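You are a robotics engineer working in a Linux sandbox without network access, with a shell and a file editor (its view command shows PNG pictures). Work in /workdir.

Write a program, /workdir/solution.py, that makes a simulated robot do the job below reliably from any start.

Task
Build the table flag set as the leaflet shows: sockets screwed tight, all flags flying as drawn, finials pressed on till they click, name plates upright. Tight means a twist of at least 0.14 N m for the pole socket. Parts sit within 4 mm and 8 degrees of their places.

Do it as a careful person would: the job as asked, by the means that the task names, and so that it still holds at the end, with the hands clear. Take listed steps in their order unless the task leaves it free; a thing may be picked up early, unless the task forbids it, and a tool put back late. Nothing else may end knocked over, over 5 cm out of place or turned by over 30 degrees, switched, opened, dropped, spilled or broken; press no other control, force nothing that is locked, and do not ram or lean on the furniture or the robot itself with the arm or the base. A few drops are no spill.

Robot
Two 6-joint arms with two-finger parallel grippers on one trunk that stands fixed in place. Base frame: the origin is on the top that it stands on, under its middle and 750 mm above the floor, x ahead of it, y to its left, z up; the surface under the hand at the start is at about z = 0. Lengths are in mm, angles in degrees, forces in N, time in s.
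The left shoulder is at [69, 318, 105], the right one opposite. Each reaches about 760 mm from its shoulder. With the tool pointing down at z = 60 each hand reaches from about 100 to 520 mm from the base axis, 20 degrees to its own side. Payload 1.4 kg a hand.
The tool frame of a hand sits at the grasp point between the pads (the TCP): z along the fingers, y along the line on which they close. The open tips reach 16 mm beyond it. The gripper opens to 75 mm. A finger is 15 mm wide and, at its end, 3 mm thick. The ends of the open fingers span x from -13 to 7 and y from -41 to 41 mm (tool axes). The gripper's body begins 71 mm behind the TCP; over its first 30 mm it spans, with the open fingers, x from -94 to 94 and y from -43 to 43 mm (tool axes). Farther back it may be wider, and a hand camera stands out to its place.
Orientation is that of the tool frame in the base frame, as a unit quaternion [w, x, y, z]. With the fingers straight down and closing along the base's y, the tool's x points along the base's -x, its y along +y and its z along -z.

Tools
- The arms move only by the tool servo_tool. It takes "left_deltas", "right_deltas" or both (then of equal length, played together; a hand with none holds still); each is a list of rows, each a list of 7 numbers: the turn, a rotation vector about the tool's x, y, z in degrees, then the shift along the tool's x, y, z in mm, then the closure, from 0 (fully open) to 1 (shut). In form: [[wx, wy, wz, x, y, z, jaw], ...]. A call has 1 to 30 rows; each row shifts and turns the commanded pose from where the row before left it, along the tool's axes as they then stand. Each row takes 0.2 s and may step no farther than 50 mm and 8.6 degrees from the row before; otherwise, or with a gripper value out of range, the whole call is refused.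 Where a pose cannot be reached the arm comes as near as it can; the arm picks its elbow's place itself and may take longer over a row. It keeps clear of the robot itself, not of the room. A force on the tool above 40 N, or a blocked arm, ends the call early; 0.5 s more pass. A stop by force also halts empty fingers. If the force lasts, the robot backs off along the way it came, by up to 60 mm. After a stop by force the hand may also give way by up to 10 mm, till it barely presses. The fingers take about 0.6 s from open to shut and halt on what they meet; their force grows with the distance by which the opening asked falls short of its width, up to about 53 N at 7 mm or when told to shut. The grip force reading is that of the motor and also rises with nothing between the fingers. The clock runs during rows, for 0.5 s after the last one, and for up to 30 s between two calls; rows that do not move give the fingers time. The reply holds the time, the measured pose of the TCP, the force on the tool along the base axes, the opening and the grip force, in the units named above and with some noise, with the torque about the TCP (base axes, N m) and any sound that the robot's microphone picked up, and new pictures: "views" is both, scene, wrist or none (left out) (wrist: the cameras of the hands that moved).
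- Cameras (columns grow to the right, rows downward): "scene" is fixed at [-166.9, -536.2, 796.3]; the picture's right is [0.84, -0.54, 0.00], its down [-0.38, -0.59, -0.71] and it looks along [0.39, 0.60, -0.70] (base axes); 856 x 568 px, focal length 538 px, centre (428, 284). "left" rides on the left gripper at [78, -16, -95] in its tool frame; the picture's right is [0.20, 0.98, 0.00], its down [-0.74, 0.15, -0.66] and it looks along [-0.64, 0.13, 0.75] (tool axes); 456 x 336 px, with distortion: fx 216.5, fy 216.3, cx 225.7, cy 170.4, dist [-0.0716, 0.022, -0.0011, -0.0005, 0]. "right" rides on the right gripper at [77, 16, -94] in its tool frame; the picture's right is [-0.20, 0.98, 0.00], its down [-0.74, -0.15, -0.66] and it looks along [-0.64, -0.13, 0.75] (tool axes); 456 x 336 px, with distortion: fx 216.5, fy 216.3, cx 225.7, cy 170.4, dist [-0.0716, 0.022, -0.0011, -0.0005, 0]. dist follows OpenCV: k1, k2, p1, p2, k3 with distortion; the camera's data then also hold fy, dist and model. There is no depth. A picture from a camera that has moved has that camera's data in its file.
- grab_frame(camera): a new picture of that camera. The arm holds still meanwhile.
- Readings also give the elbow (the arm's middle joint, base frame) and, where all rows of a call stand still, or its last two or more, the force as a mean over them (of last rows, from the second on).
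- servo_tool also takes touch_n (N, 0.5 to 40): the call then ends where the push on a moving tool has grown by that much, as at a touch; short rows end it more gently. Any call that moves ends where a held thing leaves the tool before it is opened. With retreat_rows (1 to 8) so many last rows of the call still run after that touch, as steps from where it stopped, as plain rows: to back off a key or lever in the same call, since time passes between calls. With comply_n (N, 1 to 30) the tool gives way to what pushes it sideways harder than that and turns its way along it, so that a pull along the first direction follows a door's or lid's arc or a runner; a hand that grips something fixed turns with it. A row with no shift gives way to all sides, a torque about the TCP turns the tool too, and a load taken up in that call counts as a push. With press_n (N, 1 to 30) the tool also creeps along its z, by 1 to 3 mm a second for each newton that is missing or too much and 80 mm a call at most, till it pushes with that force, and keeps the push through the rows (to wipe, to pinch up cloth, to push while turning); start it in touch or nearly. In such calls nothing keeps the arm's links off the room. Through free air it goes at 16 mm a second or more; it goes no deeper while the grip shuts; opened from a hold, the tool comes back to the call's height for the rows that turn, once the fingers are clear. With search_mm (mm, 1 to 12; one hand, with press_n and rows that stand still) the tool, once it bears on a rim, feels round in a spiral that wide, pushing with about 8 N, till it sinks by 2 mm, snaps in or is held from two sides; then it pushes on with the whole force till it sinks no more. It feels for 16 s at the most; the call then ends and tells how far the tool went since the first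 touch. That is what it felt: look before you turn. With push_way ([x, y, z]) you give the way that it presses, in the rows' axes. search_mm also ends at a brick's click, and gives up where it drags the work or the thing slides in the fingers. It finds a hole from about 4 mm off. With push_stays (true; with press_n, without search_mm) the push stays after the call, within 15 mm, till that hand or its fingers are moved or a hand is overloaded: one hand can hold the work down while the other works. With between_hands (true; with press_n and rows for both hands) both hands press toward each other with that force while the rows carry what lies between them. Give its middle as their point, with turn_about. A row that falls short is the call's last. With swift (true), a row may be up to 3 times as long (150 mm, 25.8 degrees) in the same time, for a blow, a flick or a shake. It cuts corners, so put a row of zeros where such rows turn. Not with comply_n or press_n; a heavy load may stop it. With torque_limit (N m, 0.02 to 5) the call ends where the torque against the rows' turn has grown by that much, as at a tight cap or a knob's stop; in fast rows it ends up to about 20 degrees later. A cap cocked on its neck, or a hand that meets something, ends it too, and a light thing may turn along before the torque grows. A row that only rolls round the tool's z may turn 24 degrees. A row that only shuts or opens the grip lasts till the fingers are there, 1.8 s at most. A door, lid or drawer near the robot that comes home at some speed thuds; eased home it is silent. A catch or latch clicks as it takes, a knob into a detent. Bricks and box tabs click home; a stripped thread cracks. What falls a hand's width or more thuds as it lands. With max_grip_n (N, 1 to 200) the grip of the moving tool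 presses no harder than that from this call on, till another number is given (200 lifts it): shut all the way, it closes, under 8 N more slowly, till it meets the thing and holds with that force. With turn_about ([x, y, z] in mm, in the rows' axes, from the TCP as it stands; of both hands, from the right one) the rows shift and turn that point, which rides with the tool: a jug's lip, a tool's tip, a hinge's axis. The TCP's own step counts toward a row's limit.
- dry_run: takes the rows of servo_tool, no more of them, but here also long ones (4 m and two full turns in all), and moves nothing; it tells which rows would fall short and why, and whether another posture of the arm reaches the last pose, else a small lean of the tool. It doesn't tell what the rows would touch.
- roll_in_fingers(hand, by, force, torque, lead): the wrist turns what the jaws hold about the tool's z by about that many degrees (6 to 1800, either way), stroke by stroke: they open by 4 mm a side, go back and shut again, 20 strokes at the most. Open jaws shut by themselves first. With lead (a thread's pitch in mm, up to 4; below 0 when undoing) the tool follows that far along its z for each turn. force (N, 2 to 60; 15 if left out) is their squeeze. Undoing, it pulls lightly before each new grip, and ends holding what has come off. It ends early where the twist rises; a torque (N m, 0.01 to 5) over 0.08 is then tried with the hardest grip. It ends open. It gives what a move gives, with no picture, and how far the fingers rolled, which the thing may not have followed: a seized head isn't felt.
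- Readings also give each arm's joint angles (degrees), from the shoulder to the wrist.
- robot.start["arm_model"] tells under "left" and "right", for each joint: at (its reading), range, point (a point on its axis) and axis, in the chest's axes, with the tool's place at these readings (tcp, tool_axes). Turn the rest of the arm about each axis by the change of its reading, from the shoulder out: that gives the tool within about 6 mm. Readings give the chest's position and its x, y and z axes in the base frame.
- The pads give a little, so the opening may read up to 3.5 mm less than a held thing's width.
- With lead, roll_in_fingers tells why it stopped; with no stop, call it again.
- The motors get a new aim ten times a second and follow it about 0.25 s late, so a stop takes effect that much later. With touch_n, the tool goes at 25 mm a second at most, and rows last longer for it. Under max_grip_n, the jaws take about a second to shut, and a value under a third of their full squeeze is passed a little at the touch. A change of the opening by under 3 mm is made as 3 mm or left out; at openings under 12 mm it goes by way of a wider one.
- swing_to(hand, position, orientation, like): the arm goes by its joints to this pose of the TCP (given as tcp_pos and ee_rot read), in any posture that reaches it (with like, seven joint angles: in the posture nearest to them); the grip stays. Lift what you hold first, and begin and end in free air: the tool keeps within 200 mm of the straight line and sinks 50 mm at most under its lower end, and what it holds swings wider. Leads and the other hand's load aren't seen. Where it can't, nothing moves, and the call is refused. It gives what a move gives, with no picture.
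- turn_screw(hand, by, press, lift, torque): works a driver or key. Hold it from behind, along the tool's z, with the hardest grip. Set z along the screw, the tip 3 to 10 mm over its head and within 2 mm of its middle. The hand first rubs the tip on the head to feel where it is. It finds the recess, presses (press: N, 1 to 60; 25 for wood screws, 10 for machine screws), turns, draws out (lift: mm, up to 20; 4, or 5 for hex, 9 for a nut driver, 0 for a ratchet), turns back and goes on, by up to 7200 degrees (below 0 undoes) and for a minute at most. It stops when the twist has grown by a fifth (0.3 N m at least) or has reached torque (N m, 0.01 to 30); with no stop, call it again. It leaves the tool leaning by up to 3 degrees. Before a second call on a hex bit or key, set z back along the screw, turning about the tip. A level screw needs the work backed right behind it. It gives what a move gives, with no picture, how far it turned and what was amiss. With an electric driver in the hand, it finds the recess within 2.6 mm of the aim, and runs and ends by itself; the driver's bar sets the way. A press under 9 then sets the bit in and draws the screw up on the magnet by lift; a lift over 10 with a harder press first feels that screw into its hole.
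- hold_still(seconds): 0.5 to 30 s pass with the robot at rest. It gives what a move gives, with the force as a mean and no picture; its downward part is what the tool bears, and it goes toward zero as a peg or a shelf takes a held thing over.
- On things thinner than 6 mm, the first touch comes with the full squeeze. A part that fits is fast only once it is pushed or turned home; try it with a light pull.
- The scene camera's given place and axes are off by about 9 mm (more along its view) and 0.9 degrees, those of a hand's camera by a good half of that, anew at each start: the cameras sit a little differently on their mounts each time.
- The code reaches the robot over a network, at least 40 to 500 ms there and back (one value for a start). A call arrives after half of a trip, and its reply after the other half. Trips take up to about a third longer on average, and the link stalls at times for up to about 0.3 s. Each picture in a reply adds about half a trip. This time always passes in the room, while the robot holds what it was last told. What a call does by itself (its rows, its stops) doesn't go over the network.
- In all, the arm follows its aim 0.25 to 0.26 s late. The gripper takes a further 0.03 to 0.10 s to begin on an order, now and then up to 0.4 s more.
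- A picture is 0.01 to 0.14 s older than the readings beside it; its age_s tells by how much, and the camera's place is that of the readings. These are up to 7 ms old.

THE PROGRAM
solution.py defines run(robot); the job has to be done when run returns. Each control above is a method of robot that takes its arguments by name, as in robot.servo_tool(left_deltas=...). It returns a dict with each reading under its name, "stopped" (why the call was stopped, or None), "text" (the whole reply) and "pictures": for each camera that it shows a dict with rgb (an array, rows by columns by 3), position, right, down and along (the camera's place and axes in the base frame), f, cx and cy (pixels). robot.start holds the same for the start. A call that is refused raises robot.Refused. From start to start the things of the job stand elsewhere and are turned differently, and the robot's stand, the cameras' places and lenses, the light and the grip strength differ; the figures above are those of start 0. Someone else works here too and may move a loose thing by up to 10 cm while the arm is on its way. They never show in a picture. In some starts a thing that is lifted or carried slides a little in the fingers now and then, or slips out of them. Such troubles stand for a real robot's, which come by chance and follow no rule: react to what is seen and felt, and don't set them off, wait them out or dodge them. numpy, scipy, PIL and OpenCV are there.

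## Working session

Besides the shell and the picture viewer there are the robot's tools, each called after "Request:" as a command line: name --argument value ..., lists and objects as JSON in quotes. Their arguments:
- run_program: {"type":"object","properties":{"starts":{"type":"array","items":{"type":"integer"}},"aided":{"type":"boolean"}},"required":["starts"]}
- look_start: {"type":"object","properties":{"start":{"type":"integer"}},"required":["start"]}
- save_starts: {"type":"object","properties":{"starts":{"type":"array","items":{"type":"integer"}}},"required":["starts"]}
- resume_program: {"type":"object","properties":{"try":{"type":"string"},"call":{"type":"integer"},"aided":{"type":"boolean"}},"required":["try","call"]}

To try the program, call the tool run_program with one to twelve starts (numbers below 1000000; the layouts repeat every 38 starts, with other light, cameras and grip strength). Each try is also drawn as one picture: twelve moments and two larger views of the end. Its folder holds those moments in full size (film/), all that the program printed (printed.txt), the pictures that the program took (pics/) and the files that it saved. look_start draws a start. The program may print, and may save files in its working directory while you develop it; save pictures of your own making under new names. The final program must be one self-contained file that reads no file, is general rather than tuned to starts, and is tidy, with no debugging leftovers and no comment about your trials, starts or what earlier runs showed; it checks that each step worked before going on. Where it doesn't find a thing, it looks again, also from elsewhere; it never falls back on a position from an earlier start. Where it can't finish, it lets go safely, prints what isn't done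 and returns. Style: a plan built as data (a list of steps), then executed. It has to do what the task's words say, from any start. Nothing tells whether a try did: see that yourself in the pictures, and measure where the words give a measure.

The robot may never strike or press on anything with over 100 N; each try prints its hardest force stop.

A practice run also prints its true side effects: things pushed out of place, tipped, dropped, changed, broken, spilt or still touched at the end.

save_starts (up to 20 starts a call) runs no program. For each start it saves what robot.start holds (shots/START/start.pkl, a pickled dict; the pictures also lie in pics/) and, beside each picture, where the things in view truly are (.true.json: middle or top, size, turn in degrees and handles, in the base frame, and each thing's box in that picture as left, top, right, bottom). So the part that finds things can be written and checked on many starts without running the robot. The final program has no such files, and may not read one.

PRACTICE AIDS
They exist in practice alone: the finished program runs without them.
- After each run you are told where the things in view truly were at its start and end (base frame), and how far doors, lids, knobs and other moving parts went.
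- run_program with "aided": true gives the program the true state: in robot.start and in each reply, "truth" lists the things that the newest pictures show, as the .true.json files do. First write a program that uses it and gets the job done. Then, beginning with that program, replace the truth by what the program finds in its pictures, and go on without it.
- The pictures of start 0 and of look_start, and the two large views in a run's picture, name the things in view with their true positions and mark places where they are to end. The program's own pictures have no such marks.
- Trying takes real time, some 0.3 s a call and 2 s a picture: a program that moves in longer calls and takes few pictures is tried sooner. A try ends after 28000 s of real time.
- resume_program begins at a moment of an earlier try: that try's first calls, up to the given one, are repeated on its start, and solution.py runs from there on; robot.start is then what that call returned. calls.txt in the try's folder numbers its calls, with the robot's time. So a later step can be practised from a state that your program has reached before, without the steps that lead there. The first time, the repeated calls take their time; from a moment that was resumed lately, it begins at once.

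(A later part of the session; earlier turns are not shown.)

```bash
cd /workdir && ls && wc -l src/*.py
```

```text
D.py
S.py
__pycache__
al.py
ba.py
build.py
cal0.py
ck.py
cl.py
dev.py
dv.py
e1.py
e13.py
e14.py
e15.py
e16.py
e17.py
e18.py
e19.py
e2.py
e20.py
e21.py
e22.py
e23.py
e24.py
e3.py
e4.py
e5.py
e6.py
e7.py
e8.py
e9.py
ed.py
fake.py
feas.py
fit.py
kin.py
lag.py
lc.py
lg.py
mon.sh
mont.py
off.py
old
ortho.py
path.py
pics
runs
seg.sh
sfm.py
shapefit.py
shots
show.py
sm.py
solution.py
src
src_036
src_037
src_040
src_041
src_042
src_043
start0
t10.py
t100.py
t101.py
t102.py
t103.py
t104.py
t105.py
t106.py
t107.py
t108.py
t109.py
t11.py
t110.py
t111.py
t112.py
t113.py
t12.py
t13.py
t14.py
t15.py
t16.py
t17.py
t18.py
t19.py
t20.py
t21.py
t22.py
t23.py
t24.py
t25.py
t26.py
t27.py
t28.py
t29.py
t3.py
t30.py
t31.py
t32.py
t33.py
t34.py
t35.py
t36.py
t37.py
t38.py
t39.py
t4.py
t40.py
t41.py
t42.py
t43.py
t44.py
t45.py
t46.py
t47.py
t48.py
t49.py
t5.py
t50.py
t51.py
t52.py
t53.py
t54.py
t55.py
t56.py
t57.py
t58.py
t59.py
t6.py
t60.py
t61.py
t62.py
t63.py
t64.py
t65.py
t66.py
t67.py
t68.py
t69.py
t7.py
t70.py
t71.py
t72.py
t73.py
t74.py
t75.py
t76.py
t77.py
t78.py
t79.py
t8.py
t80.py
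t81.py
t82.py
t83.py
t84.py
t85.py
t86.py
t87.py
t88.py
t89.py
t9.py
t90.py
t91.py
t92.py
t93.py
t94.py
t95.py
t96.py
t97.py
t98.py
t99.py
t_finger.py
t_finger2.py
t_post.py
tend.py
truth.py
tt.py
v
verify.py
vp.py
vq.py
vside.py
vv.py
x1.py
x2.py
x3.py
x4.py
x5.py
x6.py
x7.py
xlib.py
   156 src/a_geometry.py
   160 src/b_shapes.py
    30 src/c_colours.py
   269 src/d_vision.py
   177 src/e_calibration.py
   240 src/f_arm.py
   109 src/g_planning.py
    52 src/h_parts.py
   273 src/h_search.py
   202 src/i_cell.py
   148 src/j_moves.py
    78 src/k_stock.py
   534 src/l_handling.py
   186 src/m_fitting.py
   105 src/n_sockets.py
   214 src/o_poles.py
   249 src/p_flags.py
    60 src/q_finials.py
   104 src/r_plates.py
   100 src/s_plan.py
  3446 total
```

```bash
cd /workdir && cat src/o_poles.py src/m_fitting.py
```

```text
# ---------------------------------------------------------------- poles

POLE_GRIPS = Grips(POLE, 7.7, 24, 30, lambda x, height, tilt, depth: ((height - 60) / 45) ** 2 + ((abs(tilt) - 55) / 40) ** 2 + ((depth - 5) / 7) ** 2 + (tilt > 0),
                   [0], (48, 56, 64, 100, 120, 140), ROUND, np.arange(-130, 131, 10), (2, 6, 10))
POLE_PINCH_GRIPS = Grips(POLE, 7.7, 22, 30, lambda x, height, tilt, depth: 1.5 + ((height - 64) / 45) ** 2 + ((abs(tilt) - 90) / 25) ** 2 + (tilt > 0),
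                         [0], (54, 64, 98), ROUND, both_ways(range(60, 121, 10)), (11, 13), press=2)
POLE_SEATED, SOCKET_DEPTH = 36.0, 24.0
COLLAR_TOP, POLE_TOP = POLE_SEATED + 83, POLE_SEATED + 158


def pole_errand(cell, pole, k):
    def move(arm, grips, grasps, costs):
        return cheapest_move(cell, arm, pole, grips, grasps, costs, all_round(seat(cell, STUDS[k], POLE_SEATED)), 0, 40)

    return Errand(pole, (POLE_GRIPS, POLE_PINCH_GRIPS), 40, move, [(POLE.rests[1], (0, -5, 5, -10, 10))])


def lay_down_pole(cell, thing):
    """Lays the nearest pole that stands in the way to a thing on the table, where it can be taken again; tells whether there was one."""
    near = {pole: length((pole.middle() - thing.middle())[:2]) for pole in cell.loose(POLE) if lean(pole.pose) < 45}
    for pole in sorted((pole for pole in near if near[pole] < 110), key=near.get):
        views = locate(cell, pole)
        errand = pole_errand(cell, pole, 1)
        moves = resting_moves(cell, pole, holds(cell, errand, pole), *errand.rests[0])
        move = cheapest(move for move in itertools.islice(moves, 8) for lying in [Thing(POLE, move.resting)]
                        if next_move(cell, pole_errand(cell, lying, 1), lying, 0))
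        if move:
            print("    lay down", move.cost, move.resting[:3, 3], move.grasp[:3, 3], lean(move.grasp), lean(move.goal))
            pick(cell, pole, move, views, 40)
            set_down(cell, move, LIFT)
            return True
    return False


def changes(view, other, pixels):
    """How surely the view differs from another from the same place at these pixels."""
    here, there = (np.float32(sample(cv2.blur(each.rgb, (2, 2), anchor=(0, 0)), pixels - 0.5)) for each in (view, other))
    return ramp(length(here - there) / (length(here) + 60), 0.035, 0.13)


def along_poles(view, poles, heights, out, up=0):
    """The pixels at some heights of each of the poles, and so far to the side of its axis."""
    points = poles[:, None, :3, 3] + (heights + up)[:, None] * poles[:, None, :3, Z]
    return view.pixels(points + out * unit(np.cross(poles[:, None, :3, Z], points - view.camera[:3, 3])))


def pole_marks(view, empty, poles, heights):
    """How much it looks as if each of the poles passed these heights in a view, and not in the empty one; about 1 at best."""
    def edge(rgb, side):
        inner, outer, above, below = (np.float32(sample(rgb, along_poles(view, poles, heights, side * out, up)))
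                                      for out, up in ((3.3, 0), (4.5, 0), (3.3, 0.6), (3.3, -0.6)))
        slope = np.maximum(length(inner - outer) - length(above - below), 0)
        return slope / (slope + 0.06 * (length(inner) + 60))

    inside, outside = (np.mean([changes(view, empty, along_poles(view, poles, heights, out)) for out in outs], 0)
                       for outs in ((-3, -1.5, 0, 1.5, 3), (-6, -4.8, 4.8, 6)))
    edges = sum(edge(view.rgb, side) - 0.7 * edge(empty.rgb, side) for side in (1, -1)) / 2
    return (0.7 * (inside - outside) + 0.6 * edges) * sample(view.open, along_poles(view, poles, heights, 0)) / 255


def foot_slide(view, empty, pole, lowest):
    """How far up a pole has slid: its foot is where the view ceases to look like the steel above and looks as the empty one does."""
    slides = np.arange(lowest, 25, 0.5)
    heights = slides - 3.3 * np.tan(np.arcsin(abs(unit(view.camera[:3, 3] - pole[:3, 3]) @ pole[:3, Z])))
    pixels = np.concatenate([along_poles(view, pole[None], heights, out) for out in (-2, -1, 0, 1, 2)])
    here, there = (np.float32(sample(each.rgb, pixels)) for each in (view, empty))
    steel = np.median(here[:, slides > 12], 1)[:, None]
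    votes = np.clip((length(here - there) - 0.7 * length(here - steel)) / (0.12 * (length(here) + 60)), -1, 1) * sample(view.open, pixels) / 255
    return slides[(np.cumsum(votes.mean(0)[::-1])[::-1] - (slides / 4) ** 2 / 2).argmax()]


class PoleInsertion(Insertion):
    """A pole may swing in the fingers, which its own camera doesn't show. So the other hand watches it along the closing line,
    and tells it from the background by a first picture in which it stands aside."""

    def __init__(self, cell, move, k):
        super().__init__(cell, move, cell.base, SOCKET_DEPTH, (1.3, 1.3), 10)
        self.socket, self.watcher, self.empty = cell.mounted[SOCKET, k], cell.other(self.arm), None

    def sight_base(self, views):
        super().sight_base([view.behind(self.watcher) if view.side == self.arm.side else view for view in views])

    def posture_aside(self):
        arm, tool = self.arm, self.tool(HOVER + 14)
        postures = arm.solve(shift(*np.outer(unit(np.cross(tool[:3, Y], UP)), (-20, 20, -13, 13))) @ tool)
        return postures[np.minimum(arm.leeway(postures), self.cell.space(arm).clearance(np.nan_to_num(postures))).clip(None, (9, 9, 4, 4)).argmax()]

    def arrive(self):
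        self.cell.go(self.arm, self.posture_aside())
        self.sight_base([check_grip(self.arm)])

    def watch_costs(self, watcher, postures):
        """What it costs to look askew to the closing line, to miss stretches of the pole, or to have another in line; the holding hand needs its room."""
        tools, marks = watcher.frames(postures)[:, 6], carry(self.socket.pose, np.outer((8, 25, 42, 52, 62, 74, 130), UP))
        eye, points = watcher.build.camera[:3, 3], carry(inverse(tools), marks)
        hidden = (np.abs(to_pixels(carry(inverse(watcher.build.camera), points)) - CENTRE) > (225, 165)).any(-1)
        for solid, T in gripper_pieces(np.eye(4), OPENING - 8):
            hidden |= solid.entry(carry(inverse(T), [eye])[0], points - eye) < 1
        ways = unit((carry(tools, [eye])[:, 0] - marks[0]) * (1, 1, 0))
        square = (ways @ self.arm.tool[:3, Y]) ** 2
        costs = np.where((square > 0.35) & ~hidden[:, 1:4].any(1), 5 * (1 - square) + hidden.sum(1), np.inf)
        for pole in self.cell.all(POLE):
            costs += 2 * (pole is not self.part) * ramp(np.abs(ways @ unit((pole.pose[:3, 3] - marks[0]) * (1, 1, 0))), 0.94, 0.99)
        for height in (HOVER, -SOCKET_DEPTH):
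            rated = cheap_first(np.arange(len(costs)), costs, 300)[0]
            space = self.cell.space(watcher, watcher.hand(OPENING), beside=self.arm.postures(self.tool(height)))
            costs[np.setdiff1d(np.arange(len(costs)), rated[space.clearance(postures[rated]) > 10] if len(rated) else [])] = np.inf
        return costs

    def side_view(self):
        """A new picture from the watching hand and the empty one, both placed by where they show the socket."""
        view, socket = self.watcher.look(), self.socket.pose
        across = np.column_stack(grid(*[np.arange(-18, 18.1, 1.5)] * 2)) @ view.camera[:3, :2].T
        starts = shift(*across.T) @ socket
        fits = [fit_outline(SOCKET.drawn, start, [view], (3, 3, 3, 0.05, 0.05, 0.05), self.part.pieces(), (4, 3, 2))
                for start in (socket, starts[(agreement(SOCKET, starts, [view], 2) - length(across) / 200).argmax()])]
        fit = max(fits, key=lambda fit: fit.support + agreement(SOCKET, fit.pose[None], [view])[0])
        print(f"    socket from the side {fit.support:.2f}", fit.pose[:3, 3] - socket[:3, 3], "way", unit(view.camera[:3, 3] - socket[:3, 3]) @ self.arm.tool[:3, :3])
        if fit.support < 0.45:
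            raise Unseen("the socket doesn't show from the side")
        view = view.moved(socket @ inverse(fit.pose), 0.2)
        return view, view.showing(self.empty)

    def seen_pole(self, view, empty):
        """The pose, swung and shifted between the pads, at which a side view shows the held pole."""
        arm, known = self.arm, self.part.pose
        pads = carry(arm.grasp, [(-2, 0, 7)])[0, Z]
        out, swing = grid(np.arange(-24, 24.1, 0.4), np.arange(-22, 22.1))
        at_pads = out + pads * np.radians(swing)
        out, swing, at_pads = (each[np.abs(at_pads) < 12] for each in (out, swing, at_pads))
        ways = np.block([[unit(np.cross(arm.tool[:3, Y], known[:3, Z])), 0, 0, 0], [0, 0, 0, arm.tool[:3, Y]]])
        heights = np.arange(max(7, 7 - self.place()[Z]), 150, 2.0)
        heights = heights[np.abs(heights - pads) > 9]
        weights = np.interp(heights, (40, 90), (1, 0.4))
        scores = pole_marks(view, empty, nudge(known, np.column_stack([out, swing]) @ ways), heights) @ weights - (at_pads / 6) ** 2 - (swing / 10) ** 2
        belief = np.exp(2 * (scores - scores.max())) * (np.abs(out - out[scores.argmax()]) < 2)
        found = np.average([out, swing], 1, belief)
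        print(f"    pole from the side {scores.max():.1f} / {scores[np.abs(out - found[0]) > 4].max():.1f}", found)
        if scores.max() < 4:
            raise Unseen("the pole doesn't show from the side")
        return nudge(known, found @ ways)

    def measure(self):
        """Sets the pole to where both hands see it over its socket, and tells how far that moves its foot."""
        arm, before = self.arm, self.part.pose
        self.sight_base([check_grip(arm)])
        view, empty = self.side_view()
        pole = self.seen_pole(view, empty)
        self.part.pose = twist(untwist(pole @ shift(z=foot_slide(view, empty, pole, np.clip(-self.place(pole)[Z], -12, -2)))))
        arm.taken = arm.grasp = twist(untwist(inverse(self.part.pose) @ arm.tool))
        print("    pole measured", offset(self.part.pose, before), self.place())
        return length(offset(self.part.pose, before) * (1, 1, 0.4, 0.6, 0.6, 0))

    def take_sight(self, helped):
        cell, arm = self.cell, self.arm
        for first in (not helped, False):
            try:
                cell.busy = arm
                if not first:
                    arm.glide(arm.frames(self.posture_aside())[6], 6)
                self.empty = cell.look_at(self.socket.at(0, 0, 50), 175, skip=[self.part, self.socket], elevation=22, rate=self.watch_costs)
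                for height in (HOVER + 10, HOVER + 1, HOVER + 1, HOVER + 1):
                    self.line_up(height, 2)
                    if self.measure() < 1.2 and height < HOVER + 10:
                        break
                return unit((arm.tool[:3, Y] @ cell.base.pose[:3, :3]) * (1, 1, 0)) + UP
            except Unseen as trouble:
                print(trouble)
            finally:
                cell.busy = None
        self.empty = None
        fit_grasp(arm, [arm.look()])
        return super().take_sight(True)

    def in_mouth(self):
        """Whether the pole passes through the mouth of the socket, and not beside its neck."""
        pole, pictures = self.part.pose, None
        with contextlib.suppress(Unseen):
            if self.empty:
                views = self.side_view()
                pole, pictures = self.seen_pole(*views), views
        mouth = carry(inverse(pole), [self.socket.at(0, 0, SOCKET.size[Z])])[0]
        gap = foot_slide(*pictures, pole @ shift(z=mouth[Z] + 2), 0) if pictures else 0
        print("    pole astray", mouth, "gap", gap)
        return length(mouth[:2]) < 6.5 and gap < 4

    def peck(self):
        return super().peck() and self.in_mouth()


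def take_off_flag(cell, flag):
    errand = Errand(flag, (SLEEVE_GRIPS, CLOTH_GRIPS), POLE_TOP - COLLAR_TOP + 17, any_grip)
    put_away(cell, fetch(cell, flag.kind, lambda *_: errand, None).arm)


def place_pole(cell, k):
    if (POLE, k) in cell.mounted:
        return check_seat(cell, POLE, k)
    for flag in cell.loose(FLAGS[k]):
        if length(flag.pose[:3, 3] - seat(cell, STUDS[k], COLLAR_TOP)[:3, 3]) < 15:
            take_off_flag(cell, flag)
    move = fetch(cell, POLE, pole_errand, k)
    arm, pole, insertion = move.arm, move.arm.held, PoleInsertion(cell, move, k)
    insertion.run()
    lower(arm, seat(cell, STUDS[k], POLE_SEATED), SOCKET_DEPTH, 9)
    insertion.sight_base([check_grip(arm)])
    if not insertion.in_mouth():
        raise Trouble("the pole stands beside its socket")
    let_go(arm)
    pole.pose, cell.mounted[POLE, k] = seat(cell, STUDS[k], POLE_SEATED), pole
    withdraw(arm)
    check_seat(cell, POLE, k, arm.look())


# ---------------------------------------------------------------- bringing a part into its seat

HOVER = 3.0


def seat(cell, place, height):
    return cell.base.pose @ shift(*place, height)


def sight_base(cell, views, point):
    """Sets the base, with all that is on it, to where the views show it near a point."""
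    seen = sight_stand(cell, cell.base, views, point)
    if seen.support < 0.45:
        cell.lost.add(cell.base)
        raise Trouble("the base has moved")
    if seen.support > 0:
        move_along(cell, cell.base, seen.pose)


def by_base(cell, view, point):
    """The view, moved so that it shows the base where that is taken to be."""
    seen = sight_stand(cell, cell.base, [view], point)
    return view.moved(cell.base.pose @ inverse(seen.pose), 0.4) if seen.support > 0.45 else view


def check_seat(cell, kind, k, view=None):
    """Makes sure from two sides that a part is in its seat. One that is found elsewhere counts as loose again."""
    part = cell.mounted[kind, k]
    in_base = inverse(cell.base.pose) @ part.pose

    def misplaced(seen):
        rises = carry(seen, kind.corners)[:, Z] - carry(cell.base.pose @ in_base, kind.corners)[:, Z]
        print("    in seat?", kind.name, rises.max(), (inverse(cell.base.pose @ in_base) @ seen)[:3, 3])
        return np.abs(rises).max() > 4.5 or length((inverse(cell.base.pose @ in_base) @ seen)[:2, 3]) > 5

    if view:
        sight_base(cell, [view], part.pose[:3, 3])
        point = part.pose[:3, 3] + 35 * UP
        views = [view, by_base(cell, cell.look_at(point, 180, skip=[part], square_to=point - view.camera[:3, 3], elevation=40), part.pose[:3, 3])]
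        seen = fit_thing(kind, part.pose, views, cell.others(part), (1.5, 1.5, 2, 3, 3, 3), (5, 3, 2))
        print(f"    seat support {seen.support:.2f}")
        if seen.support > 0.65 and not misplaced(seen.pose):
            return
    views, found = locate(cell, part), part.pose
    if length(found[:3, 3] - (cell.base.pose @ in_base)[:3, 3]) < 30:
        sight_base(cell, views, found[:3, 3])
    part.pose = found if misplaced(found) else cell.base.pose @ in_base
    if misplaced(found):
        del cell.mounted[kind, k]
        raise Trouble(f"the {kind.name} is not in its seat")


def sight_top(top, views, part):
    """Sets the top of a pole to where the views show it under a held part; tells whether they fix its place."""
    start = best_shift(top.kind.drawn, top.pose, [view.without([part]) for view in views], 12)
    fit = fit_outline(top.kind.drawn, start, views, (2, 2, 2, 1, 1, 0.1), part.pieces(), (3, 2, 2))
    print(f"    top seen {fit.support:.2f} n {fit.count}", fit.pose[:3, 3] - top.pose[:3, 3], fit.spread[:3], "from foot", fit.pose[:3, 3] - part.pose[:3, 3])
    if fit.support > 0.5:
        top.pose, top.support = pose(top.pose[:3, :3], fit.pose[:3, 3]), fit.support
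    return fit.support > 0.5 and fit.spread[:2].max() < 0.7


def likeliest_spot(misses, capture, sight_line):
    """Where a hole most likely is, from its supposed place, after the part has met its rim at these spots.

    The flatter the camera's line of sight, the less it tells about the distance."""
    steps = np.arange(-8, 8.1, 0.25)
    spots, along = np.dstack(np.meshgrid(steps, steps)), unit(sight_line[:2])
    stretch = np.clip(1.3 * length(sight_line[:2]) / abs(sight_line[Z]), 1, 2.5)
    belief = (1 + (length(spots - (spots @ along)[..., None] * along * (1 - 1 / stretch)) / 2) ** 2) ** -2.5
    for miss in misses:
        belief *= 1 - 0.92 * np.exp(-length((spots - miss) / capture) ** 4)
    return spots.reshape(-1, 2)[cv2.GaussianBlur(belief, (0, 0), sigmaX=2 * capture[0], sigmaY=2 * capture[1]).argmax()]


class Insertion:
    """Feels the held part into a hole or onto a pin of the target, whose rim lies that high above the move's goal.

    capture is how far off the part may be along the target's x and y, and probe how far below the rim it is sent."""

    def __init__(self, cell, move, target, rim, capture, probe):
        self.cell, self.arm, self.part, self.target, self.capture, self.probe = cell, move.arm, move.arm.held, target, np.array(capture), probe
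        self.at_rim, self.aside = inverse(target.pose) @ move.goal @ shift(z=rim), np.zeros(2)

    def tool(self, height):
        return self.target.pose @ shift(*self.aside, height) @ self.at_rim @ self.arm.grasp

    def place(self, T=None):
        """Where the part, or another pose, is from the part's place on the rim."""
        return (inverse(self.target.pose) @ (self.part.pose if T is None else T))[:3, 3] - self.at_rim[:3, 3]

    def line_up(self, height, tries):
        return self.arm.line_up(self.tool(height), -UP, 0.45 * self.capture.min(), tries, inverse(self.arm.grasp)[:3, 3])

    def sight_base(self, views):
        sight_base(self.cell, views, (self.target.pose @ self.at_rim)[:3, 3])

    def arrive(self):
        self.cell.go(self.arm, self.arm.postures(self.tool(HOVER + 14)))
        if self.target is self.cell.base:
            self.sight_base([check_grip(self.arm)])

    def take_sight(self, helped):
        """Looks where the target lies under the part, and gives the line of sight.

        If help is asked for, or the hand's own camera looks too flatly, the other hand looks on from the side."""
        cell, arm, target, on_base = self.cell, self.arm, self.target, self.target is self.cell.base
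        self.line_up(HOVER + 4 * (not on_base), 1)
        views = [check_grip(arm)]
        sight_line = self.place(views[0].camera)
        for _ in range(2):
            views += side_views(cell, arm, views) if helped or not on_base or unit(sight_line)[Z] < 0.5 else []
            if len(views) > 1:
                fit_grasp(arm, views)
                arm.taken = arm.grasp
            if on_base:
                self.sight_base(views)
            if on_base or sight_top(target, views, self.part):
                break
        if not on_base and not target.support > 0.5:
            cell.lost.add(min(cell.all(POLE), key=lambda pole: pole.distance(target.pose[None, :3, 3])))
            raise Trouble("the top of the pole is not to be seen")
        return UP if len(views) > 1 else sight_line

    def peck(self):
        """Lowers the part, shaking it a little if it stands on the rim, and tells whether it went in."""
        arm, probe, above = self.arm, self.probe, self.place()
        arm.glide(shift(z=-above[Z] - probe) @ arm.tool, 3)
        first = self.place()
        if self.place()[Z] > -0.55 * probe:
            arm.servo(arm.aim + SHAKE)
        if -0.15 * probe > self.place()[Z] > -0.55 * probe:
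            push(arm, 4)
        print("    peck", self.aside, "above", above, "reached", first, self.place(), arm.force)
        return self.place()[Z] < -0.55 * probe and length(self.place()[:2] / (self.capture + 6)) < 1

    def run(self):
        arm = self.arm
        self.part.failed += (self.tool(0),)
        self.arrive()
        for series in range(4):
            self.aside, misses = np.zeros(2), []
            arm.renew_aim(120)
            sight_line = self.take_sight(series > 0)
            for _ in range(2 + series if self.target is self.cell.base else 1 + series // 2):
                self.aside = likeliest_spot(misses, self.capture, sight_line)
                if self.line_up(HOVER, 4) > 3:
                    arm.stale = np.inf
                else:
                    misses.append(self.place()[:2])
                    if self.peck():
                        return
                arm.glide(shift(z=HOVER + 9 - self.place()[Z]) @ arm.tool, 5)
                if arm.stale == np.inf:
                    break
        raise Trouble(f"the {self.part.kind.name} doesn't find its seat")


def push(arm, force, at=None, **options):
    """Bears straight down with a force, where the tool is or at another pose, shaking the joints so that all of it comes through."""
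    posture = arm.joints if at is None else arm.postures(at)
    aim = (arm.read if at is None else arm.build.read_joints(posture, 0)) + arm.push_offset(posture, force)
    aims = np.concatenate([np.linspace(arm.aim, aim, int(np.abs(aim - arm.aim).max() / 2) + 4)[1:], aim + 0.6 * SHAKE])
    if force and arm.first_short(aims) is not None or arm.drive(aims, **options):
        arm.shunned.append(posture)
        raise Trouble(f"the {arm.name} arm can't bear down in that posture")


def lower(arm, rest, rim, drop, **options):
    """Slides the held part from a rim that high straight down to the height of a pose, or so near it that it may drop the rest."""
    top, height = arm.tool, rest[2, 3]
    for _ in range(8):
        left = arm.held.pose[2, 3] - height
        goal = shift(z=arm.tool[2, 3] - top[2, 3] - min(left + 2, 22)) @ top
        arm.glide(goal, 4, **options)
        if arm.tool[2, 3] - goal[2, 3] > 5 and arm.held.pose[2, 3] - height < rim - 14:
            arm.servo(arm.aim + SHAKE)
        print("    lower", arm.held.pose[2, 3] - height, offset(arm.tool, top), arm.force, arm.reply[arm.name + "_grasp_force"], arm.width)
        if length(offset(arm.tool, top)[:2]) > 3.9:
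            raise Trouble(f"the {arm.held.kind.name} goes down beside its seat")
        if left < 20 or arm.tool[2, 3] - goal[2, 3] > 8:
            break
    if arm.held.pose[2, 3] - height > drop:
        raise Trouble(f"the {arm.held.kind.name} sticks on its way down")
```

```bash
cd /workdir && sed -n 1,290p src/l_handling.py
```

```text
# ---------------------------------------------------------------- finding a part again

def look_round(cell, point, distance, count, views=(), **options):
    """The given views of a point and so many more, each from another side."""
    views = list(views)
    for _ in range(count):
        views.append(cell.look_at(point, distance, apart_from=views, **options))
    return views


def alike(one, other, kind):
    """Whether two poses of a kind of thing are about the same."""
    axis = [kind.middle, kind.middle + (0, 0, 15), kind.middle + (15 * (kind.size[X] > kind.size[Y] + 1), 0, 0)]
    return length(carry(one, axis) - carry(other, axis)).max() < 6


def carrier(cell, thing):
    """The board that a thing stands or lies on, if any."""
    feet = carry(thing.pose, thing.kind.corners)
    return next((board for board in cell.all(POLE_BOARD, FLAG_BOARD) if board is not thing and board.distance(feet).min() < 3), None)


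def locate(cell, thing):
    """Finds a thing afresh from near, and gives the views. If it is not where it was, the hands look ever farther round."""
    kind, others, board = thing.kind, cell.others(thing), carrier(cell, thing)
    for _ in range(3):
        spot, views, reach = thing.middle(), [], 10 + 0.4 * kind.size.max()
        for count in (2, 1, 1):
            views = look_round(cell, spot, 150 + 0.4 * kind.size.max(), count, views, skip=[thing])
            known = fit_thing(kind, thing.pose, views, others)
            racked = kind in (POLE, *PLATES) and known.support > 0.6
            found = [known] + ([] if racked else search(kind, views, spot - reach, spot + reach, others))
            if not any(seen.support > 0.75 for seen in found):
                found += second_opinions(max(found, key=Thing.merit), views, others)
            best = max(found, key=lambda seen: seen.merit() + 0.06 * (seen is known))
            print(f"    {kind.name} scores {best.score:.2f} {best.support:.2f} (known {known.score:.2f} {known.support:.2f}), {length(best.middle() - spot):.1f} mm from where it was, lean {lean(best.pose):.0f}")
            if best.score < 0.2 or best.support > 0.7 and (len(views) > 2 or best.score > SURE and alike(best.pose, thing.pose, kind)):
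                break
        if (best.score > 0.6 * SURE and kind.colours or best.support > 0.6) and length(best.middle() - spot) < 2 * reach:
            reversed_pole = kind is POLE and best.pose[:3, Z] @ thing.pose[:3, Z] < -0.5
            thing.pose, thing.score = best.pose @ (END_FOR_END if reversed_pole else np.eye(4)), best.score
            thing.has_lain |= 45 < lean(thing.pose) < 135
            if kind is FLAGS[0]:
                thing.pose = stars_up(thing, [view.without(cell.all(*FLAGS[1:])) for view in views])
            if kind in PLATES and lean(thing.pose) > 30:
                thing.pose = lettering_up(thing, views)
            return views
        print(f"the {kind.name} is not where it was")
        if board and not kind.colours:
            find_again(cell, board)
            board = None
            continue
        cell.views = look_round(cell, spot, 290, 2)
        found = search(kind, cell.views + views, spot - 170, spot + 170, others)
        if not found or found[0].score < 0.6 * SURE:
            cell.things = others
            try:
                found = find_for_sure(cell, kind, 1, *TABLE)
            finally:
                cell.things = others + [thing]
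        thing.pose, cell.views = found[0].pose, []
    raise Trouble(f"the {kind.name} doesn't show clearly")


def move_along(cell, stand, to):
    """Sets the base or a board to a new pose, with all that is on it."""
    change = twist(untwist(to @ inverse(stand.pose)))
    load = cell.mounted.values() if stand is cell.base else [thing for thing in cell.loose(*PARTS) if carrier(cell, thing) is stand]
    for thing in (stand, *load):
        thing.pose = change @ thing.pose


def find_again(cell, stand):
    """Looks for the base or a board that has been moved; a board is taken to have turned the least that its outline allows."""
    known = stand.pose
    try:
        locate(cell, stand)
    finally:
        found, stand.pose = stand.pose, known
    half_turn = 180 * (stand is not cell.base and abs(wrap(heading(found) - heading(known))) > 90)
    move_along(cell, stand, found @ turn(Z, half_turn))


def sight_stand(cell, stand, views, point):
    """The base or a board as the views show it near a point."""
    def fitted(aside):
        return fit_thing(stand.kind, shift(*stand.pose[:2, 3]) @ turn(Z, heading(stand.pose)) @ shift(*aside), views, cell.others(stand),
                         (3, 3, 0.8, 0.15, 0.15, 0.6), (6, 4, 3, 2), carry(inverse(stand.pose), [point])[0])

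    seen = fitted((0, 0))
    if seen.support < 0.75:
        other = max(map(fitted, ((-7, 0), (7, 0), (-15, 0), (15, 0), (0, -7), (0, 7))), key=lambda seen: np.nan_to_num(seen.support))
        seen = other if other.support > seen.support + 0.1 else seen
    print(f"    {stand.kind.name} seen {seen.score:.2f} {seen.support:.2f}", carry(seen.pose @ inverse(stand.pose), [point])[0] - point, offset(seen.pose, stand.pose)[3:])
    return seen


def confirm(cell, thing, view, views):
    """Checks in a new view that a thing is still where the older views showed it, and refines its pose."""
    slack, others = (1.5, 1.5, 1.5, 3, 3, 3), cell.others(thing)
    seen = fit_thing(thing.kind, thing.pose, [view], others, slack, (4, 3, 2))
    before = thing.pose
    if seen.support < (0.3 if cell.troubles else 0.42) and seen.score < 0.8 * min(thing.score, SURE):
        raise Trouble(f"the {thing.kind.name} has moved ({seen.score:.2f} {seen.support:.2f})")
    thing.pose = fit_thing(thing.kind, thing.pose, [view, *views], others, slack, (3, 2, 2)).pose
    print(f"    confirmed {seen.score:.2f} {seen.support:.2f}", offset(thing.pose, before))


# ---------------------------------------------------------------- taking and setting down

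def gripping(arm):
    return max(arm.grips.width - (4.5 if arm.grips.width > 6 else 2.6), 0.25) < arm.width < arm.grips.width + 2.5


def check_grip(arm):
    """Looks how the held thing sits between the pads, and gives the picture."""
    view, thing = arm.look().moved(np.eye(4), 0.05), arm.held
    if arm.width < min(arm.grips.width / 5, 1.5):
        arm.held, thing.pose = None, shift(z=12 - thing.middle()[Z]) @ thing.pose
        raise Trouble(f"the {thing.kind.name} is not between the fingers")
    if thing.kind is not POLE:  # the camera looks along a pole, and can't tell how it leans
        fit_grasp(arm, [view])
    return view


def likely_turns(kind, start, views, angles):
    """The two turns of a pose about its own z, well apart, that go best with the colours in the views."""
    poses = start @ turn(Z, angles)
    scores = agreement(kind, poses, views)
    return [poses[scores.argmax()], poses[np.where(np.abs(wrap(angles - angles[scores.argmax()])) > 14, scores, -9).argmax()]]


def fit_grasp(arm, views):
    """Sets the held thing to where the views show it, and tells how well they do."""
    kind, before, rolls = arm.held.kind, inverse(arm.grasp), arm.grips.rolls
    frame = turn(Y, -np.degrees(np.arctan2(before[X, Z], before[Z, Z])))  # y along the closing line, z along the part
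    pivot = carry(arm.grasp, [(-2, 0, 7)])[0] * (not rolls, not rolls, 1)
    views = [view.moved(frame @ inverse(arm.tool), view.sway) for view in views]

    def fitted(start, prior, loose=1.0, aside=np.zeros(6)):
        slack = np.array((1.2 * loose, 0.4, 1.2 * loose, 1, 2.5 * loose, 5 if rolls else 1))
        start = nudge(start @ shift(*pivot), aside) @ shift(*-pivot)
        return fit_outline(kind.drawn, start, views, slack, reaches=(4, 3, 2, 2), prior=prior, pivot=pivot)

    starts = [frame @ before]
    if rolls:
        starts += likely_turns(kind, starts[0], views, np.arange(-60, 61, 3))
    prior = frame @ inverse(arm.taken)
    fits = [fitted(start, prior @ turn(Z, rolls * heading(inverse(prior) @ start))) for start in starts]
    best = max(fits, key=lambda fit: fit.support * ramp(fit.count, 0, fits[0].count + 1) + 0.03 * (fit is fits[0]))
    start = best.pose
    if best.support < 0.75:
        slides = np.concatenate([np.column_stack(grid((-4, 0, 4), [0], (-8, -4, 0, 4, 8), [0], (-10, 0, 10), [0])),
                                 np.column_stack(grid((-3, 3), [0], (-3, 3), [0], range(30, 331, 25) if kind in (SOCKET, FINIAL) else (-28, 28), [0]))])
        slid = max((fitted(start, None, 2, slide) for slide in slides), key=lambda fit: fit.support * min(fit.count / max(best.count, 1), 1))
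        if slid.support > best.support + 0.12:
            print(f"the {kind.name} has slid in the fingers ({best.support:.2f})")
            best, arm.taken = slid, inverse(slid.pose) @ frame
    print(f"    in hand: width {arm.width:.1f} support {best.support:.2f} n {best.count}", offset(best.pose @ shift(*pivot), frame @ before @ shift(*pivot)), best.spread)
    arm.grasp = twist(untwist(inverse(best.pose) @ frame))
    arm.held.pose = arm.tool @ inverse(arm.grasp)
    return best.support


def side_views(cell, arm, earlier):
    """Pictures of the held part's foot from the other hand, placed by where they show this hand.

    One is enough if the last of the earlier views looks at the foot from the side, too."""
    part, views = arm.held, []
    foot, hand = part.pose[:3, 3], gripper_pieces(arm.tool, arm.width)
    solids = [Solid(carry(T, solid.corners), solid.colour) for solid, T in hand + [(solid, part.pose) for solid in part.kind.drawn]]
    slanting = earlier[-1].shows([foot - 10 * UP]) > 0.5 and unit(earlier[-1].camera[:3, 3] - foot)[Z] < 0.8
    cell.busy = arm
    try:
        for _ in range(3):
            view = cell.look_at(foot, 165, skip=[part], square_to=foot - (earlier + views)[-1].camera[:3, 3], elevation=25)
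            fit = fit_outline(solids, best_shift(solids, np.eye(4), [view], 10), [view], (3, 3, 3, 0.05, 0.05, 0.05), reaches=(4, 3, 2), pivot=foot)
            print(f"    side view {fit.support:.2f} n {fit.count}", fit.pose[:3, 3], "way", unit(view.camera[:3, 3] - foot))
            views += [view.moved(inverse(fit.pose), 0.4).behind(arm)] * (fit.support > 0.4)
            if len(views) + slanting >= 2:
                break
    except Trouble as trouble:
        print(trouble)
    try:
        cell.park(cell.other(arm))
    finally:
        cell.busy = None
    return views


def close_on(arm, thing, grips, grasp):
    """Shuts the fingers on a thing that lies about as planned between them; the pads bring it into their middle."""
    arm.set_opening(0, max_grip_n=grips.force)
    arm.grips = grips
    if not gripping(arm):
        width = arm.width
        arm.set_opening(grips.opening)
        raise Trouble(f"the fingers missed the {thing.kind.name} and shut to {width:.0f} mm")
    arm.held, arm.riders, arm.grasp = thing, {}, grasp @ twist(untwist(inverse(thing.pose @ grasp) @ arm.tool) * (1, 0, 1, 0, 1, 0))
    arm.taken = arm.grasp


def let_go(arm):
    arm.held = None
    arm.set_opening(arm.grips.opening)


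def withdraw(arm, by=APPROACH):
    """Draws the hand back along its fingers, as far as its joints allow."""
    tools = arm.tool @ shift(z=np.linspace(0, -by, 9))
    arm.glide(tools[np.cumprod(arm.leeway(arm.solve(tools[1:])) > 0).sum()], 8)


def take_hold(arm, thing, move):
    """Goes the last stretch to a thing, and shuts the fingers on it."""
    tool = thing.pose @ move.grasp
    arm.glide(tool @ shift(z=-19), 8)
    arm.line_up(tool @ shift(z=-10), tool[:3, Z], 1.1)
    arm.glide(tool @ shift(z=move.grips.press), 4)
    print("    pick miss", offset(arm.tool, tool))
    if length(offset(arm.tool, tool)[3:]) > 2.2 or length(offset(arm.tool, tool)[:3]) > 9:
        raise Trouble(f"the hand doesn't get square to the {thing.kind.name}")
    close_on(arm, thing, move.grips, move.grasp)


def pick(cell, thing, move, views, rise):
    """Takes a thing and lifts it; if its board comes up with it, both are set back."""
    arm, board = move.arm, carrier(cell, thing)
    thing.missed += (thing.pose @ move.grasp,)
    cell.go(arm, arm.solve(thing.pose @ move.grasp @ shift(z=-APPROACH)), move.grips.opening)
    view = arm.look()
    confirm(cell, thing, view, views)
    board_shows = board and sight_stand(cell, board, [view], thing.middle()).support > 0.6
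    take_hold(arm, thing, move)
    taken = arm.tool
    arm.glide(shift(z=rise) @ taken, 8)
    view = check_grip(arm)
    if board_shows and sight_stand(cell, board, [view], taken[:3, 3]).support < 0.3:
        arm.glide(taken, 4)
        let_go(arm)
        cell.lost.add(board)
        raise Trouble(f"the {thing.kind.name} sticks in its {board.kind.name}")
    thing.missed = thing.missed[:-1]


def set_down(cell, move, rise):
    arm = move.arm
    cell.go(arm, arm.solve(shift(z=rise) @ move.goal @ arm.grasp))
    check_grip(arm)
    tool = move.goal @ arm.grasp
    arm.glide(shift(z=14) @ tool, 8)
    arm.line_up(shift(z=5) @ tool, -UP, 1.5, 2)
    arm.glide(tool, 3)
    print("    set down miss", offset(arm.tool, tool))
    thing = arm.held
    let_go(arm)
    thing.pose = move.resting
    withdraw(arm)


# ---------------------------------------------------------------- pushing with a fingertip

POKES = np.array([turn(Z, towards) @ turn(Y, 180 - tilt) @ turn(Z, roll)
                  for towards in range(0, 360, 20) for tilt in (10, 20, 30, 42, 55) for roll in range(0, 360, 30)])
POKE_RISE, SHOVE = 25.0, 45.0


def touching_poses(faces, postures, dip):
    """For each posture of the shut fingers, the tool's poses as their tips touch upright faces, dipped that far below the top.

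    A face's frame sits on its top edge, and its y points the way of the push."""
    tips = moved_balls(postures, SHUT_FINGERS)
    sunk = -dip - (tips[..., 2] - tips[..., 3]).min(-1)
    tips[..., 2] += sunk[:, None]
    dipped = np.sqrt(np.maximum(tips[..., 3] ** 2 - np.maximum(tips[..., 2], 0) ** 2, 0))
    along, ahead = faces[:, :3, X], faces[:, :3, Y]
    reach = np.where(dipped[..., None] > 0, tips[..., :3] @ ahead.T + dipped[..., None], -np.inf).max(1) + 0.6
    middle = np.average(tips[..., :3], 1, np.broadcast_to(dipped[..., None], tips[..., :3].shape)) @ along.T
    return pose(postures[:, None, :3, :3], faces[:, :3, 3] - middle[..., None] * along - reach[..., None] * ahead + sunk[:, None, None] * UP)


def best_poke(space, paths, most):
    """The cost and the posture of the best of these paths of the tool; only the so many that are easiest to reach are looked at."""
    costs = (180 - lean(paths[:, 0])) / 25 + reach_costs(space.arm, paths.reshape(-1, 4, 4), POKE_RISE).reshape(paths.shape[:2]).max(1)
    paths, costs = cheap_first(paths, costs, most)
    for tools in np.swapaxes(paths, 0, 1):
        free = np.isfinite(costs)
        costs[free] += room_costs(space, tools[free], POKE_RISE) / paths.shape[1]
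```

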